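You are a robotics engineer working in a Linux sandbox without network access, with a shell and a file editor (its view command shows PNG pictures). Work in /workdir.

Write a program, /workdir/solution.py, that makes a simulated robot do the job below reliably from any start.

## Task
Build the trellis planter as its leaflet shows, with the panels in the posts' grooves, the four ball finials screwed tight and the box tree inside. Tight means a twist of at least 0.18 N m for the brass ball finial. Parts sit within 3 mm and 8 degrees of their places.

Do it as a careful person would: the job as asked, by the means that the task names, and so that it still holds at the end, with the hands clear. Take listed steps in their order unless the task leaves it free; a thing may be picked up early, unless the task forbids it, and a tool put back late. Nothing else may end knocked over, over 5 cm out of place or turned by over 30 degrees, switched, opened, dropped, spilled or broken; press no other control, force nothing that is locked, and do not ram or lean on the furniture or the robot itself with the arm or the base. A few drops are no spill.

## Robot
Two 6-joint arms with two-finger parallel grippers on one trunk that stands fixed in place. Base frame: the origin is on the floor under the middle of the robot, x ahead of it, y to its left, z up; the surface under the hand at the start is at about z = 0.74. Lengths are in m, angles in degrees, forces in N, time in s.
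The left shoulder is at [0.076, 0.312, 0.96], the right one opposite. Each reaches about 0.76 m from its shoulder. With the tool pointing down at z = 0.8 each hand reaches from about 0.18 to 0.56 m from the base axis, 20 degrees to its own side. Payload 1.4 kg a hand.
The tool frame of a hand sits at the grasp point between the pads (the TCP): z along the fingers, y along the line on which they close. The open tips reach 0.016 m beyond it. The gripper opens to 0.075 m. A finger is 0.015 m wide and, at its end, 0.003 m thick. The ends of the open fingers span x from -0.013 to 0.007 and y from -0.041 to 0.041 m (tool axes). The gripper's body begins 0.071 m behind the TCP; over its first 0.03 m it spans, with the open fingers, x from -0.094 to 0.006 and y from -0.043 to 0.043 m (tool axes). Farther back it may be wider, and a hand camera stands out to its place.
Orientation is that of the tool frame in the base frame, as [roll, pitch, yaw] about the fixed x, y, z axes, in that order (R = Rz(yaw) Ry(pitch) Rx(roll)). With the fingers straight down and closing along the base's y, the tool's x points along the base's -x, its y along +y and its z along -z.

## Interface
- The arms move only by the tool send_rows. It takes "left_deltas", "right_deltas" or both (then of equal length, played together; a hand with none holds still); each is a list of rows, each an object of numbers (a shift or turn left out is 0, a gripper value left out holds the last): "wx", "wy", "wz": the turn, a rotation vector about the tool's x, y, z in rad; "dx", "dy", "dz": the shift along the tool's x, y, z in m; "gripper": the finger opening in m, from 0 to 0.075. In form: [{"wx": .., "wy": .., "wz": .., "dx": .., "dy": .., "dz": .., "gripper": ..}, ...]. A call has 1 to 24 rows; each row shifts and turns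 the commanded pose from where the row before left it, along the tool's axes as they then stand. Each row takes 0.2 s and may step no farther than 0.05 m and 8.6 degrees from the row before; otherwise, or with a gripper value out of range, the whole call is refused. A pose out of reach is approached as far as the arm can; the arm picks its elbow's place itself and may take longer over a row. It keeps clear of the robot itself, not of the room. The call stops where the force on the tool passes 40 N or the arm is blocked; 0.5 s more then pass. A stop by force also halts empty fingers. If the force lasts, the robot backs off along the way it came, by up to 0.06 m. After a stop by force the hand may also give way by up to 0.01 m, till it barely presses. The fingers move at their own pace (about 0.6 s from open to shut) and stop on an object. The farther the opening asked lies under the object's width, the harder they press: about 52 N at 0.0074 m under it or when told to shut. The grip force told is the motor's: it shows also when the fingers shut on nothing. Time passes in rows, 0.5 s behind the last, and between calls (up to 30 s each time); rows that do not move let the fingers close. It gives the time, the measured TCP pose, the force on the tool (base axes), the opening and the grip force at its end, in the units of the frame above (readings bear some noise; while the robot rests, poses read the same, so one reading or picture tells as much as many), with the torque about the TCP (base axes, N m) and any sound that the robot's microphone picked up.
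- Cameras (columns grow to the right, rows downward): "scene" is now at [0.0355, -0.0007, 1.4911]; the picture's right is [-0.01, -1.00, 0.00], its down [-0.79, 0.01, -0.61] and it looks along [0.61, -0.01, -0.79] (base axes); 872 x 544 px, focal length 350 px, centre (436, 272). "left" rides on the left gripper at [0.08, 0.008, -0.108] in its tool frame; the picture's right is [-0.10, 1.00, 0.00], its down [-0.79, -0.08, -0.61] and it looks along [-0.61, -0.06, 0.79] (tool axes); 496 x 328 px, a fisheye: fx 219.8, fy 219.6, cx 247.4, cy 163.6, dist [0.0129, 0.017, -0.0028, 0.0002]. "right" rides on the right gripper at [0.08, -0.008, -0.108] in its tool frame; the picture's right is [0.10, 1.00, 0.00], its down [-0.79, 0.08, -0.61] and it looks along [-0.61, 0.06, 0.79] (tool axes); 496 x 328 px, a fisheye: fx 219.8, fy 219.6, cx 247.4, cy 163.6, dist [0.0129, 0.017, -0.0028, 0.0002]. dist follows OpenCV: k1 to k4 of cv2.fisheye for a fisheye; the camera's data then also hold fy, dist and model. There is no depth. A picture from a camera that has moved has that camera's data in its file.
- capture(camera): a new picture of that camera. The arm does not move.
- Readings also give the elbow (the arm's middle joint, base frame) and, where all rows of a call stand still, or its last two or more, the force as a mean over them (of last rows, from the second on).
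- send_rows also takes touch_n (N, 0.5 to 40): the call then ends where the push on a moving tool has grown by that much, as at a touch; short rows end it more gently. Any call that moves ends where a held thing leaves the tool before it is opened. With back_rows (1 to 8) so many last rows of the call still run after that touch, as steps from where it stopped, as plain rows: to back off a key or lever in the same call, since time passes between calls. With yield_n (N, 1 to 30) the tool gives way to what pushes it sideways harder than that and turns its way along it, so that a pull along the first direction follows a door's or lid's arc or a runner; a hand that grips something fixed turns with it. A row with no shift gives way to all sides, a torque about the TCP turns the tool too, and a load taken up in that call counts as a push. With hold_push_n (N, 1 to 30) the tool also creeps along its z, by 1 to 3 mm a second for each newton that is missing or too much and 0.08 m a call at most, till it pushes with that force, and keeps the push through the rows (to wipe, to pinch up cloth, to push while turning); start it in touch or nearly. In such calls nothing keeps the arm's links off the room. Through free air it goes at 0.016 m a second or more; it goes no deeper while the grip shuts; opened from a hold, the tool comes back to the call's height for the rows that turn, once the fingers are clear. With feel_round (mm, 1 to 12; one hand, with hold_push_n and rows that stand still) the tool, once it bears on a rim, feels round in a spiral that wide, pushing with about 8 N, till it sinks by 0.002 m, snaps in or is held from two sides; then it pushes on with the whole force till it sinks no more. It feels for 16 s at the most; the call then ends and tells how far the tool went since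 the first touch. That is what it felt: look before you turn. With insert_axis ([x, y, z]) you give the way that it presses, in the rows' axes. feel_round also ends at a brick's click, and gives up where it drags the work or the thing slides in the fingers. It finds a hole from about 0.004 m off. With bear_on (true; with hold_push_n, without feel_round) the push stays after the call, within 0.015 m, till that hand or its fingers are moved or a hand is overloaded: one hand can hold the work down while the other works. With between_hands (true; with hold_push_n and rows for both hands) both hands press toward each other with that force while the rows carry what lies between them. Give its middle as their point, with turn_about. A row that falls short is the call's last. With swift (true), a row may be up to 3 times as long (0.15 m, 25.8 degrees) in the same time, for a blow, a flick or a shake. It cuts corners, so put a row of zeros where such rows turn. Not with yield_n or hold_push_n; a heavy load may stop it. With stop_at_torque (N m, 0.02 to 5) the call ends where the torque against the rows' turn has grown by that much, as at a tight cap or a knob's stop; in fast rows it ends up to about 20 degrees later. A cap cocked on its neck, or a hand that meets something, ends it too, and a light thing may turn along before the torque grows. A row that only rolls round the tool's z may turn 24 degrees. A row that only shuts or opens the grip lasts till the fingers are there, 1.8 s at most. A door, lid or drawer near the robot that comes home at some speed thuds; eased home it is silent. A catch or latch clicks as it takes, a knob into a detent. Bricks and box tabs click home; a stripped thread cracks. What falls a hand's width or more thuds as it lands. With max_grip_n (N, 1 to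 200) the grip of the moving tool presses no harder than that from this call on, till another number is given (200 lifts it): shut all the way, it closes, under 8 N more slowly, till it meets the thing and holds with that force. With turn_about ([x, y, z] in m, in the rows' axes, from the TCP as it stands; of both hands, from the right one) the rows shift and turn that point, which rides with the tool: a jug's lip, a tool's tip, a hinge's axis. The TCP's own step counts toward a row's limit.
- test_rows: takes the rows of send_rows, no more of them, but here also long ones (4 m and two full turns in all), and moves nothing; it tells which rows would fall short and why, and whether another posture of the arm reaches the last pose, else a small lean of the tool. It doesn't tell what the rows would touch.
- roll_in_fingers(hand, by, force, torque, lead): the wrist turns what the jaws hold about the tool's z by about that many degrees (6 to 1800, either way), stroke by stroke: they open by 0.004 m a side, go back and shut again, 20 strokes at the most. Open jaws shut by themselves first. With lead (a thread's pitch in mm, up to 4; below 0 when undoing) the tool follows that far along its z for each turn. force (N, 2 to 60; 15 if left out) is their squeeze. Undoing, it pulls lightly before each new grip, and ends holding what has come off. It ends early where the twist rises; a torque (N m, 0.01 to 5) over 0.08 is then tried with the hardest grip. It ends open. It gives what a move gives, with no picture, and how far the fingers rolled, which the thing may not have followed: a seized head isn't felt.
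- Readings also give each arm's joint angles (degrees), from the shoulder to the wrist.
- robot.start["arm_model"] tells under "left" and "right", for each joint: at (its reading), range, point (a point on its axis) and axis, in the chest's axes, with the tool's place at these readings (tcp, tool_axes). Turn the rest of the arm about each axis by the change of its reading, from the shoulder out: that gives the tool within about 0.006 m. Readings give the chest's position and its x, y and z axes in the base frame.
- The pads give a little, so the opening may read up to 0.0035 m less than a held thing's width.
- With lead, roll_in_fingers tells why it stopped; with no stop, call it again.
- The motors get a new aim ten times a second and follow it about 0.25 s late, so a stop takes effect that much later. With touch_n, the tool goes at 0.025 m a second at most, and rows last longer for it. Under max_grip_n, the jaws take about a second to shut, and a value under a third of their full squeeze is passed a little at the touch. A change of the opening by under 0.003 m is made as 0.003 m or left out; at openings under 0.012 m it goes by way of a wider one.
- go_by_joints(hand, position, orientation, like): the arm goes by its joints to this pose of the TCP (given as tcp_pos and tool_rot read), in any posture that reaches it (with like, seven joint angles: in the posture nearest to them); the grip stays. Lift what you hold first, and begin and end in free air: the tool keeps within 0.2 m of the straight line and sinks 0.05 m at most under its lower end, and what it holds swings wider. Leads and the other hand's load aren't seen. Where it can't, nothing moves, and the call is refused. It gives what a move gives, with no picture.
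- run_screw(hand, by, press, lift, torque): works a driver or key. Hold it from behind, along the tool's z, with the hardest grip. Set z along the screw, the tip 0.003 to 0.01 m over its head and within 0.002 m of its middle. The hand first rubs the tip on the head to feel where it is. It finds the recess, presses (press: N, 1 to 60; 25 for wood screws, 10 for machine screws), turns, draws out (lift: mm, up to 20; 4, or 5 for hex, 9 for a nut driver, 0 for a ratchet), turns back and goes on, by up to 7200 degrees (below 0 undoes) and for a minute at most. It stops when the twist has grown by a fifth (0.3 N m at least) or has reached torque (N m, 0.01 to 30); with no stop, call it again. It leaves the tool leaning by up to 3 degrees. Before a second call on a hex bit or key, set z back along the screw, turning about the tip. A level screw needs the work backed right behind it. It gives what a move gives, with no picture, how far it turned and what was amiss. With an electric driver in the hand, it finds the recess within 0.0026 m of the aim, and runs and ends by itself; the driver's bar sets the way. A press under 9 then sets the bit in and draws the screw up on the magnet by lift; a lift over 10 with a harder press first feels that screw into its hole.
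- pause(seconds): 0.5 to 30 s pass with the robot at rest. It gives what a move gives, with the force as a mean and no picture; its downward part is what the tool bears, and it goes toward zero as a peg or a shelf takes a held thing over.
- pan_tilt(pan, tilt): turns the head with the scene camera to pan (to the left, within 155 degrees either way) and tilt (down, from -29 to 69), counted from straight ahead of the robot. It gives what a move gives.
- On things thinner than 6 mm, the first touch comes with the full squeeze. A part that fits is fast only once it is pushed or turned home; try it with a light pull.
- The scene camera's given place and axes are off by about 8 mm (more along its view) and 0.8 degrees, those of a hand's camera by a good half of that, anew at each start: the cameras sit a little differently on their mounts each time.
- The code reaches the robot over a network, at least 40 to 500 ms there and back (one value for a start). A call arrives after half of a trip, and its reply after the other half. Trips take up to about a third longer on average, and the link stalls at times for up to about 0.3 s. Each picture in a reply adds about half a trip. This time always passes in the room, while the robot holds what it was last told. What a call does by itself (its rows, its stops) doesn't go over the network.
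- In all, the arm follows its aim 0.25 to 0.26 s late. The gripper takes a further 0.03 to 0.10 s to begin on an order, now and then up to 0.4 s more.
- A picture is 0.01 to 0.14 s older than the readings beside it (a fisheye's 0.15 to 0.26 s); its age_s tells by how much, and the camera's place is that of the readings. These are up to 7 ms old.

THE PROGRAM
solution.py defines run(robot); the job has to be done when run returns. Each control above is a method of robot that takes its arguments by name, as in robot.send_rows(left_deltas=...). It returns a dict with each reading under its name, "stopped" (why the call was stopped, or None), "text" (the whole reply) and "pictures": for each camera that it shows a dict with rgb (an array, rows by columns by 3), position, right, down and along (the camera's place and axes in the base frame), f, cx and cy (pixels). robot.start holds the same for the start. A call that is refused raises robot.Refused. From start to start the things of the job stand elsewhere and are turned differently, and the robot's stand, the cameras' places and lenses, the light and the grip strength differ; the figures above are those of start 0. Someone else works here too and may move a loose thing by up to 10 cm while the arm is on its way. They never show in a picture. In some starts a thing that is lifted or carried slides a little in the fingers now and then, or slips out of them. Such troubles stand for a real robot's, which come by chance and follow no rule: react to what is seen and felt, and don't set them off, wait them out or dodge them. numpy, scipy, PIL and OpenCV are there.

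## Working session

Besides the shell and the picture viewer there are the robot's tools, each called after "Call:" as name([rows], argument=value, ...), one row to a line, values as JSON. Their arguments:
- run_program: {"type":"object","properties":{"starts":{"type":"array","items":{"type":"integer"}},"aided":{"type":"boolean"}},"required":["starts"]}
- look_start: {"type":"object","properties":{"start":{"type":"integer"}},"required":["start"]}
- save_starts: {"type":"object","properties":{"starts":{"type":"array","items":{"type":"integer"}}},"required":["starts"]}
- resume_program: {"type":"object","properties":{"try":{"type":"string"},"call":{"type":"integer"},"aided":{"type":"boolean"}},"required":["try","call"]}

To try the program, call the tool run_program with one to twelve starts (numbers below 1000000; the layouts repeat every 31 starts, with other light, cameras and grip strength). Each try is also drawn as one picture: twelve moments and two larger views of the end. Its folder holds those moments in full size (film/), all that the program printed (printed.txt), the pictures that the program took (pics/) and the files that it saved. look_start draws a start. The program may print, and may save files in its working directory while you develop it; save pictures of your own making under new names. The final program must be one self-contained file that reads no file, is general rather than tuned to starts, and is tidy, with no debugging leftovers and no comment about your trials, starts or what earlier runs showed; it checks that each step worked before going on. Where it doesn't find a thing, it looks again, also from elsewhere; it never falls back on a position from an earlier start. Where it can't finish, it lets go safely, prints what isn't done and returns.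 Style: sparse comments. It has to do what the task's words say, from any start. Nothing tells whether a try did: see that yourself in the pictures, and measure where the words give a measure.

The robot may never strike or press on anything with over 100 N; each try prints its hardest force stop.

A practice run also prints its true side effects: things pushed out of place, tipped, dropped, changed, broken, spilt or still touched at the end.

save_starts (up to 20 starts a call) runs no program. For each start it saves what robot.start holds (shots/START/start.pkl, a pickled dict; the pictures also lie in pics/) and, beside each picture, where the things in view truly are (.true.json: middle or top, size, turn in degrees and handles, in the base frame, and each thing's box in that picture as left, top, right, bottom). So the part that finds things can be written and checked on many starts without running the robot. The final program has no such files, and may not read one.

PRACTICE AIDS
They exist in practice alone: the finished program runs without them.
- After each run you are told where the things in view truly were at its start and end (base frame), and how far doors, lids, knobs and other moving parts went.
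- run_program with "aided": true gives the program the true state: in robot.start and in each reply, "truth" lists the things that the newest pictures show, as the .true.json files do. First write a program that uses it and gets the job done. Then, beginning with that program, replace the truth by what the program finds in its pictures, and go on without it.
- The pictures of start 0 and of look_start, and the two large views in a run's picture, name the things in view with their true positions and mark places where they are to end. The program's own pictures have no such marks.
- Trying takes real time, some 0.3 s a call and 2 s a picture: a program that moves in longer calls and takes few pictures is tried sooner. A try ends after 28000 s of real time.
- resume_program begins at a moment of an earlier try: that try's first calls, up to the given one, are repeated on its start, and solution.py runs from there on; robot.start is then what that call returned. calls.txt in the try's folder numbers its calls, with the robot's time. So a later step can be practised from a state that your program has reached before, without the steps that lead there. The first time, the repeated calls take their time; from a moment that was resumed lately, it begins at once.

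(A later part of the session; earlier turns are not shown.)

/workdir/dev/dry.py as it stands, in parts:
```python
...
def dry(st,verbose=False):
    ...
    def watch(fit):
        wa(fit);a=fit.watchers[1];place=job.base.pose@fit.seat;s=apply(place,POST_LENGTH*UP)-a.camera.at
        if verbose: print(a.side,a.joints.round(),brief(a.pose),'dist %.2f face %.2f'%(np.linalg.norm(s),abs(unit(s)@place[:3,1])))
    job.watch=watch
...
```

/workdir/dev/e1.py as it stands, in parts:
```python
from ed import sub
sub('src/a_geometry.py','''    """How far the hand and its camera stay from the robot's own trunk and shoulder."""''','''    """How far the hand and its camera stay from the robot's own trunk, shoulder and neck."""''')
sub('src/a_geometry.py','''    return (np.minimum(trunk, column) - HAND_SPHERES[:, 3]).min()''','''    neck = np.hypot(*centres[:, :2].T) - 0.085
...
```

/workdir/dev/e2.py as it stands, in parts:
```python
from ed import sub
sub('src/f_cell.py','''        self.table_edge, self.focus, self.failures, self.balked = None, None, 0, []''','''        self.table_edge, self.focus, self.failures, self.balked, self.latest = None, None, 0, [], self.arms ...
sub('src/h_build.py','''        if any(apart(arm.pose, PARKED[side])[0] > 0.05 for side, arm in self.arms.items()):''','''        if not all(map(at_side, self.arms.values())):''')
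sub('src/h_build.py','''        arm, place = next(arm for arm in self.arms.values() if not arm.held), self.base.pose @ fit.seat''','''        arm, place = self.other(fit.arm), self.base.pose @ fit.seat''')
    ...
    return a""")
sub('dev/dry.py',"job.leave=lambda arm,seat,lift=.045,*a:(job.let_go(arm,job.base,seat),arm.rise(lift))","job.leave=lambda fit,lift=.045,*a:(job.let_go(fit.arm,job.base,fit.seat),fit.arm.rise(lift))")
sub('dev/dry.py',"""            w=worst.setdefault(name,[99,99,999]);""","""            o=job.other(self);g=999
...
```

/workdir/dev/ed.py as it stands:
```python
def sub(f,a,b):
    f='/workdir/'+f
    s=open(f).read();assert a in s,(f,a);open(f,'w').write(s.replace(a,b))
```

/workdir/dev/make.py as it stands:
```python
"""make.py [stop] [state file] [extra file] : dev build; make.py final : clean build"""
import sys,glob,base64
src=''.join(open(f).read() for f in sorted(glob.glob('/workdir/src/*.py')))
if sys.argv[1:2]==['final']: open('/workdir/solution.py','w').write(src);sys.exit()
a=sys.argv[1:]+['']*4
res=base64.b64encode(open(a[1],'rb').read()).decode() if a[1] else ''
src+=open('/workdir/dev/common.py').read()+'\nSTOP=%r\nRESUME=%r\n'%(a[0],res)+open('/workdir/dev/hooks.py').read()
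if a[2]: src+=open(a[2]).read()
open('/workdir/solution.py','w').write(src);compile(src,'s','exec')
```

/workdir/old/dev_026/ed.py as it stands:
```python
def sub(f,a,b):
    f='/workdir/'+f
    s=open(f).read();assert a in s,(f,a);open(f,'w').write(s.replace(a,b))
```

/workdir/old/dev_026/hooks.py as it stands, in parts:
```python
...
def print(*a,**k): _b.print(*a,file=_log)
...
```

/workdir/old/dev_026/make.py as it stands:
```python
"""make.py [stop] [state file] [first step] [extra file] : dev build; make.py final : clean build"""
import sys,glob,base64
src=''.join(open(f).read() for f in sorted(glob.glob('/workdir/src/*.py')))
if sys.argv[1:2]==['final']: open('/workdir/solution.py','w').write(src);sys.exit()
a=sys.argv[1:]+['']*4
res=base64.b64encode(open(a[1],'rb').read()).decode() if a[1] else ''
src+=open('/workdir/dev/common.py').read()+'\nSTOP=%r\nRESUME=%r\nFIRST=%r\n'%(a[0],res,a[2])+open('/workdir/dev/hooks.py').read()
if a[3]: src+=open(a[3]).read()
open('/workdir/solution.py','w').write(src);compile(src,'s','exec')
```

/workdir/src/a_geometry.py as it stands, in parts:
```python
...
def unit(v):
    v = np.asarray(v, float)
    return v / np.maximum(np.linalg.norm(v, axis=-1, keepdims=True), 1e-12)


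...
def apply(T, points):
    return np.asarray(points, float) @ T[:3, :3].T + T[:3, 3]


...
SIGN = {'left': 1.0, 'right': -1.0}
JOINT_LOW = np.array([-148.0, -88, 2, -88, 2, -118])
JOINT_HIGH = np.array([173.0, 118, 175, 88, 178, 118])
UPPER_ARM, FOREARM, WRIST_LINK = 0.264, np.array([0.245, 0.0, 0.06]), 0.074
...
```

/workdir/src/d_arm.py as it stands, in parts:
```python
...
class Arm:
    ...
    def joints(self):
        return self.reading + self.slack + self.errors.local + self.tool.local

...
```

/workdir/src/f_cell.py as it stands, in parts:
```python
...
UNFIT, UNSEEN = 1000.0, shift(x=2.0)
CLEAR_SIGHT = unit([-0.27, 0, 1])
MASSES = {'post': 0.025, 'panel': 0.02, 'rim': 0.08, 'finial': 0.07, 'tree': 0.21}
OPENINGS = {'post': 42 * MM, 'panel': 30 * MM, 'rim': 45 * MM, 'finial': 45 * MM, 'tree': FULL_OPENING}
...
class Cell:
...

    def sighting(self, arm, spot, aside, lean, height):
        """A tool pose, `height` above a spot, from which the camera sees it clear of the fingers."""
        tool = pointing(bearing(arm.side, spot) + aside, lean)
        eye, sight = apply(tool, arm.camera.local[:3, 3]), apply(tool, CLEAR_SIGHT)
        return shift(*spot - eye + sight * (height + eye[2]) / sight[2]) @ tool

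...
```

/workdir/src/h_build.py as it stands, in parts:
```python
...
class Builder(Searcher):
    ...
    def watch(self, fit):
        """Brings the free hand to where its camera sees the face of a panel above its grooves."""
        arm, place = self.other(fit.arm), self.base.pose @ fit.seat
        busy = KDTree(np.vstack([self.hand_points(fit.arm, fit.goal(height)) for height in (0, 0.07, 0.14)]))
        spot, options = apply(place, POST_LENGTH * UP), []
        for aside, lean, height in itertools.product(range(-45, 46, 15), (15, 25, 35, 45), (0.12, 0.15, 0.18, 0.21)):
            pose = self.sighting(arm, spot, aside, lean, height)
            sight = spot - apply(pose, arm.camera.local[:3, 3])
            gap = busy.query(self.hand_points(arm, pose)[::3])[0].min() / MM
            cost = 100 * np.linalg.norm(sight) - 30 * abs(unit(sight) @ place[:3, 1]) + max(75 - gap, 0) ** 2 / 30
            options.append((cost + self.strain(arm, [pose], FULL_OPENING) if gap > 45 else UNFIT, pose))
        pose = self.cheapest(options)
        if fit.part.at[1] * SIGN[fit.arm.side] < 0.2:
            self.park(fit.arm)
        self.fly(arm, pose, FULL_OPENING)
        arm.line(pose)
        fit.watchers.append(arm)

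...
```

```bash
cd /workdir/dev; cat > e3.py <<'E'
from ed import sub
sub('src/a_geometry.py','''JOINT_HIGH = np.array([173.0, 118,''','''JOINT_HIGH = np.array([84.0, 118,''')
sub('src/a_geometry.py','''JOINT_LOW =''','''# The first joint is held short of its range, so that no arm reaches across the chest.
JOINT_LOW =''')
sub('src/f_cell.py','''CLEAR_SIGHT = unit([-0.27, 0, 1])
''','')
sub('src/f_cell.py','''aside, lean, height):
''','''aside, lean, height, squint=0.0):
''')
sub('src/f_cell.py','apply(tool, CLEAR_SIGHT)','apply(tool, [-0.27, squint, 1])')
sub('src/h_build.py','''        for aside, lean, height in itertools.product(range(-45, 46, 15), (15, 25, 35, 45), (0.12, 0.15, 0.18, 0.21)):
            pose = self.sighting(arm, spot, aside, lean, height)
''','''        for way in itertools.product(range(-45, 46, 15), (35, 45, 55), (0.09, 0.12, 0.15), (-0.7, -0.35, 0, 0.35, 0.7)):
            pose = self.sighting(arm, spot, *way)
''')
sub('dev/dry.py',"        if verbose: print(a.side,a.joints.round()","        if verbose or os.environ.get('W'): print(a.side,a.joints.round()")
E
python e3.py; (W=1 python dry.py 0 1 2 3 > /tmp/d1 &  W=1 python dry.py 4 5 6 7 > /tmp/d2; wait); cat /tmp/d1 /tmp/d2
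```

```text
right [ 11. -36. 153.  11.  72. -13.] [319.7 -208.2 942.0 | 180.0 55.0 -147.5] dist 0.31 face 0.89
right [ 33. -15. 141.  -2.  82.  -5.] [350.3 -93.8 942.0 | 180.0 55.0 -138.3] dist 0.31 face 0.94
right [ 64. -43. 140.  50. 123.  40.] [201.2 -161.2 972.0 | 180.0 45.0 -166.0] dist 0.34 face 0.56
right [ 73. -28. 141.  20. 122.  26.] [213.0 -51.3 972.0 | 180.0 55.0 -147.9] dist 0.34 face 0.80
0 calls 375 base [0.32 0.04] pulls 1 | 3 3 4 7 4 6 2 3 20 17 44 13 0 0 5 6 11 45 36 39 30 0 |  
right [  2.  31.  76.  68.  35. -83.] [478.4 -177.9 972.0 | -180.0 55.0 -92.5] dist 0.41 face 0.53
right [ 29. -19. 144.  -0.  81.  -7.] [345.3 -116.6 942.0 | 180.0 55.0 -139.7] dist 0.31 face 0.93
right [ -1. -19. 142.  12.  53. -31.] [362.4 -225.5 942.0 | -180.0 55.0 -134.5] dist 0.31 face 0.95
right [ 68. -41. 145.  35. 131.  37.] [222.8 -132.9 972.0 | 180.0 55.0 -164.7] dist 0.36 face 0.77
1 calls 383 base [0.32 0.02] pulls 1 | 5 3 3 3 2 26 2 3 7 7 4 13 0 0 5 5 5 42 35 40 32 2 |  
right [ 10.  27.  81.  77.  35. -96.] [414.0 -127.2 972.0 | -180.0 55.0 -76.7] dist 0.36 face 0.52
right [ 30. -16. 143.  -1.  81.  -6.] [350.1 -107.8 942.0 | 180.0 55.0 -139.0] dist 0.31 face 0.93
right [ 72. -31. 142.  22. 122.  26.] [212.7 -62.2 972.0 | 180.0 55.0 -148.8] dist 0.34 face 0.80
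right [  7. -38. 153.  12.  70. -15.] [317.7 -222.1 942.0 | -180.0 55.0 -148.5] dist 0.31 face 0.88
2 calls 377 base [0.32 0.03] pulls 1 | 3 3 3 5 2 24 2 3 4 12 5 5 1 0 5 5 5 35 43 31 39 0 |  
right [  1.  31.  75.  68.  35. -83.] [480.6 -178.3 971.9 | -180.0 55.0 -92.5] dist 0.41 face 0.53
right [ 29. -19. 144.   0.  80.  -7.] [346.5 -118.5 942.1 | 180.0 55.0 -139.7] dist 0.31 face 0.93
right [ 73. -32. 143.  23. 124.  28.] [209.7 -69.3 972.0 | 180.0 55.0 -149.6] dist 0.34 face 0.81
right [ -2. -18. 142.  13.  53. -32.] [363.7 -227.4 942.0 | -180.0 55.0 -134.5] dist 0.31 face 0.95
3 calls 387 base [0.32 0.02] pulls 2 | 3 3 3 5 2 26 2 3 4 13 7 6 0 5 0 5 5 42 35 40 32 2 |  
right [  8.  25.  84.  77.  35. -97.] [407.9 -136.1 972.0 | 180.0 55.0 -77.5] dist 0.36 face 0.51
right [ 30. -18. 144.  -0.  81.  -6.] [348.0 -112.4 942.0 | 180.0 55.0 -139.7] dist 0.30 face 0.93
right [ -6. -24. 133.  59.  36. -75.] [266.3 -211.7 972.0 | -180.0 55.0 -104.5] dist 0.34 face 0.91
right [ 72. -31. 142.  22. 123.  27.] [213.7 -66.0 972.0 | -180.0 55.0 -149.6] dist 0.34 face 0.81
4 calls 387 base [0.32 0.02] pulls 2 | 3 3 3 6 2 24 2 4 7 7 4 12 0 0 5 5 5 42 35 40 32 4 |  
right [ 10.  26.  82.  76.  35. -95.] [410.2 -123.4 972.1 | -180.0 55.0 -76.7] dist 0.36 face 0.52
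right [  -4.    1.  114.   74.   35. -100.] [317.4 -209.0 972.0 | -180.0 55.0 -88.5] dist 0.34 face 0.94
right [ 31. -16. 142.  -1.  82.  -6.] [350.8 -101.7 942.0 | 180.0 55.0 -139.0] dist 0.30 face 0.93
right [ 72. -30. 142.  21. 122.  26.] [215.8 -58.5 972.0 | 180.0 55.0 -148.8] dist 0.34 face 0.80
5 calls 378 base [0.32 0.03] pulls 1 | 3 3 5 7 2 22 5 6 2 4 20 11 0 0 5 5 5 43 35 39 31 2 |  
right [ 10.  26.  82.  77.  35. -96.] [409.6 -126.8 972.0 | 180.0 55.0 -76.7] dist 0.36 face 0.52
right [ 31. -16. 143.  -1.  82.  -6.] [348.1 -103.4 942.1 | 180.0 55.0 -139.0] dist 0.31 face 0.93
right [ -4. -24. 133.  57.  36. -74.] [267.3 -204.7 972.0 | -180.0 55.0 -103.5] dist 0.34 face 0.91
right [ 73. -30. 142.  21. 123.  27.] [211.9 -58.3 972.0 | 180.0 55.0 -148.8] dist 0.34 face 0.80
6 calls 379 base [0.32 0.03] pulls 1 | 3 3 3 6 2 23 2 3 6 7 28 13 1 5 5 8 17 35 43 31 39 0 |  
right [  3.  33.  72.  69.  35. -83.] [485.2 -170.2 972.0 | -180.0 55.0 -91.7] dist 0.42 face 0.54
right [ 22.  -2. 130.   3.  62. -22.] [397.2 -99.3 942.0 | 180.0 55.0 -124.0] dist 0.31 face 0.96
right [ -0. -18. 141.  12.  53. -32.] [365.4 -221.5 942.0 | -180.0 55.0 -133.5] dist 0.31 face 0.95
right [ 69. -40. 145.  35. 131.  37.] [220.9 -129.3 972.1 | 180.0 55.0 -163.8] dist 0.37 face 0.77
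7 calls 378 base [0.32 0.03] pulls 1 | 3 3 3 5 2 26 2 3 5 4 10 14 1 0 5 11 12 35 43 31 39 2 |  
```

```bash
cd /workdir/dev; cat > e3.py <<'E'
from ed import sub
sub('src/h_build.py','(35, 45, 55), (0.09, 0.12, 0.15), ','(35, 45, 55), (0.12, 0.15), ')
E
python e3.py; (W=1 python dry.py 0 1 2  > /tmp/d1 &  W=1 python dry.py 4 5 6 > /tmp/d2; wait); cat /tmp/d1 /tmp/d2;  (python dry.py $(seq 7 18)  > /tmp/d1 &  python dry.py $(seq 19 30) > /tmp/d2; wait); cat /tmp/d1 /tmp/d2
```

```text
right [  -3.    1.  113.   73.   35. -100.] [319.0 -202.8 972.0 | -180.0 55.0 -87.5] dist 0.34 face 0.94
right [ 23. -11. 127.  32.  43. -49.] [300.1 -89.7 972.0 | -180.0 55.0 -93.3] dist 0.34 face 0.94
right [ 64. -43. 140.  50. 123.  40.] [201.3 -161.2 972.0 | 180.0 45.0 -166.0] dist 0.34 face 0.56
right [ 73. -28. 141.  20. 122.  26.] [213.0 -51.3 972.0 | 180.0 55.0 -147.9] dist 0.34 face 0.80
0 calls 379 base [0.32 0.04] pulls 1 | 3 3 4 7 4 6 2 6 20 17 44 13 0 0 5 6 11 45 36 39 30 0 |  
right [  2.  31.  76.  68.  35. -83.] [478.4 -177.9 972.0 | -180.0 55.0 -92.5] dist 0.41 face 0.53
right [ 19. -14. 129.  35.  41. -52.] [295.6 -110.9 972.0 | -180.0 55.0 -94.6] dist 0.34 face 0.94
right [ -8. -24. 133.  61.  36. -78.] [263.9 -215.9 972.0 | -180.0 55.0 -104.6] dist 0.34 face 0.91
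right [ 68. -41. 145.  35. 131.  37.] [222.8 -132.9 972.0 | 180.0 55.0 -164.7] dist 0.36 face 0.77
1 calls 385 base [0.32 0.02] pulls 1 | 5 3 3 3 2 26 2 6 7 7 4 13 0 0 5 5 5 42 35 40 32 2 |  
right [ 10.  27.  81.  77.  35. -96.] [414.0 -127.2 972.0 | -180.0 55.0 -76.7] dist 0.36 face 0.52
right [ 21. -12. 128.  34.  42. -51.] [301.2 -100.5 972.0 | -180.0 55.0 -93.9] dist 0.34 face 0.94
right [ 72. -31. 142.  22. 122.  26.] [212.7 -62.2 972.0 | 180.0 55.0 -148.8] dist 0.34 face 0.80
right [ -5. -23. 133.  57.  36. -75.] [270.5 -206.8 972.0 | -180.0 55.0 -103.5] dist 0.34 face 0.91
2 calls 379 base [0.32 0.03] pulls 1 | 3 3 3 5 2 24 2 6 4 12 5 7 1 0 5 5 5 35 43 31 39 0 |  
right [  8.  25.  84.  77.  35. -97.] [407.9 -136.1 972.0 | 180.0 55.0 -77.5] dist 0.36 face 0.51
right [ 20. -14. 129.  34.  42. -51.] [297.2 -106.3 972.0 | -180.0 55.0 -94.6] dist 0.34 face 0.94
right [ -6. -24. 133.  59.  36. -76.] [266.2 -211.7 972.0 | -180.0 55.0 -104.5] dist 0.34 face 0.91
right [ 72. -31. 142.  22. 123.  27.] [213.7 -66.0 972.0 | 180.0 55.0 -149.7] dist 0.34 face 0.81
4 calls 389 base [0.32 0.02] pulls 2 | 3 3 3 6 2 24 2 6 7 7 4 12 0 0 5 5 5 42 35 40 32 4 |  
right [ 10.  26.  82.  76.  35. -95.] [410.2 -123.4 972.1 | -180.0 55.0 -76.7] dist 0.36 face 0.52
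right [  -4.    1.  114.   74.   35. -100.] [317.4 -209.0 972.0 | -180.0 55.0 -88.5] dist 0.34 face 0.94
right [ 22. -12. 128.  32.  43. -50.] [299.9 -96.0 972.0 | -180.0 55.0 -93.9] dist 0.34 face 0.94
right [ 72. -30. 142.  21. 122.  26.] [215.7 -58.4 972.0 | 180.0 55.0 -148.8] dist 0.34 face 0.80
5 calls 380 base [0.32 0.03] pulls 1 | 3 3 5 7 2 22 5 6 2 6 20 11 0 0 5 5 5 43 35 39 31 2 |  
right [ 10.  26.  82.  77.  35. -96.] [409.6 -126.8 972.0 | 180.0 55.0 -76.7] dist 0.36 face 0.52
right [ 21. -13. 128.  33.  42. -50.] [297.6 -98.9 972.0 | -180.0 55.0 -93.9] dist 0.34 face 0.94
right [ -4. -24. 133.  57.  36. -74.] [267.2 -204.7 972.0 | -180.0 55.0 -103.5] dist 0.34 face 0.91
right [ 73. -30. 142.  21. 123.  27.] [211.9 -58.3 972.0 | -180.0 55.0 -148.8] dist 0.34 face 0.80
6 calls 381 base [0.32 0.03] pulls 1 | 3 3 3 6 2 23 2 6 6 7 28 13 1 5 5 8 17 35 43 31 39 0 |  
7 calls 380 base [0.32 0.03] pulls 1 | 3 3 3 5 2 26 2 7 5 7 10 14 1 0 5 11 12 35 43 31 39 2 |  
8 calls 385 base [0.32 0.02] pulls 1 | 3 3 3 5 2 24 7 7 2 6 4 12 0 5 0 5 8 42 35 40 32 2 |  
9 calls 394 base [0.32 0.03] pulls 2 | 3 3 3 6 2 26 2 7 4 14 20 7 1 0 5 5 20 43 35 39 31 2 |  
10 calls 379 base [0.32 0.03] pulls 1 | 3 3 3 5 2 23 2 6 4 12 5 6 0 0 11 5 8 43 35 39 31 0 |  
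11 calls 378 base [0.32 0.02] pulls 1 | 3 3 3 5 2 26 2 7 4 13 7 7 0 5 0 5 5 35 42 32 40 0 |  
12 calls 394 base [0.32 0.02] pulls 2 | 3 3 4 6 7 7 2 7 4 19 29 14 0 0 6 5 6 35 42 32 40 0 |  
13 calls 389 base [0.32 0.02] pulls 2 | 3 3 6 8 2 26 2 6 7 7 19 13 0 0 5 5 14 35 42 32 40 2 |  
14 calls 386 base [0.32 0.02] pulls 2 | 3 3 4 6 2 26 7 7 4 12 26 6 0 0 5 5 11 42 35 40 32 2 |  
15 calls 390 base [0.32 0.02] pulls 2 | 3 3 3 5 2 24 2 6 4 12 7 7 0 0 5 5 5 35 42 32 40 0 |  
16 calls 384 base [0.32 0.03] pulls 1 | 3 3 3 5 2 23 2 6 4 12 5 6 1 0 8 6 11 35 43 31 39 0 |  
17 calls 385 base [0.32 0.06] pulls 1 | 3 3 3 5 2 21 3 14 2 6 2 6 1 2 5 12 6 37 47 29 38 0 |  
18 calls 391 base [0.32 0.03] pulls 2 | 3 3 3 5 2 25 2 6 5 7 4 13 0 0 6 5 22 35 43 31 39 0 |  
19 calls 376 base [0.32 0.02] pulls 1 | 3 3 3 5 2 24 2 6 4 11 7 7 0 0 5 11 5 35 42 32 40 0 |  
20 calls 391 base [0.32 0.02] pulls 2 | 3 3 3 5 2 26 2 6 4 13 7 7 0 10 5 0 5 35 42 32 40 0 |  
21 calls 392 base [0.32 0.02] pulls 2 | 3 3 3 5 2 25 2 6 4 13 7 7 0 0 5 5 10 35 42 32 40 0 |  
22 calls 380 base [0.32 0.02] pulls 1 | 3 3 3 5 2 24 2 6 4 12 7 7 0 1 12 12 6 35 42 32 40 0 |  
23 calls 381 base [0.32 0.02] pulls 1 | 5 3 3 3 2 26 2 6 4 13 7 7 0 0 10 5 5 42 35 40 32 0 |  m2 r99 q80 g999 
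24 calls 378 base [0.32 0.03] pulls 1 | 3 3 3 5 2 22 2 6 4 12 5 6 1 0 6 5 11 43 35 39 31 0 |  
25 calls 380 base [0.32 0.02] pulls 1 | 3 3 3 5 2 25 2 6 4 12 7 7 0 0 5 5 5 35 42 32 40 0 |  
26 calls 378 base [0.33 0.07] pulls 1 | 3 3 5 3 2 22 3 14 2 6 2 7 2 0 5 12 6 47 37 38 29 0 |  
27 calls 383 base [0.32 0.05] pulls 1 | 3 3 6 8 2 22 2 6 3 6 19 14 1 0 12 5 6 37 47 30 38 2 |  
28 calls 390 base [0.32 0.02] pulls 2 | 3 3 3 5 2 26 2 7 7 7 17 14 0 5 0 5 5 42 35 40 32 4 |  
29 calls 388 base [0.32 0.02] pulls 2 | 3 4 6 11 2 25 2 6 7 7 21 13 0 0 5 5 6 35 42 32 40 4 |  
30 calls 379 base [0.32 0.02] pulls 1 | 3 3 3 5 7 7 2 6 4 21 27 13 0 0 5 11 6 35 42 32 40 2 |  
```

```bash
cd /workdir; python dev/make.py
```

```text
(no output)
```

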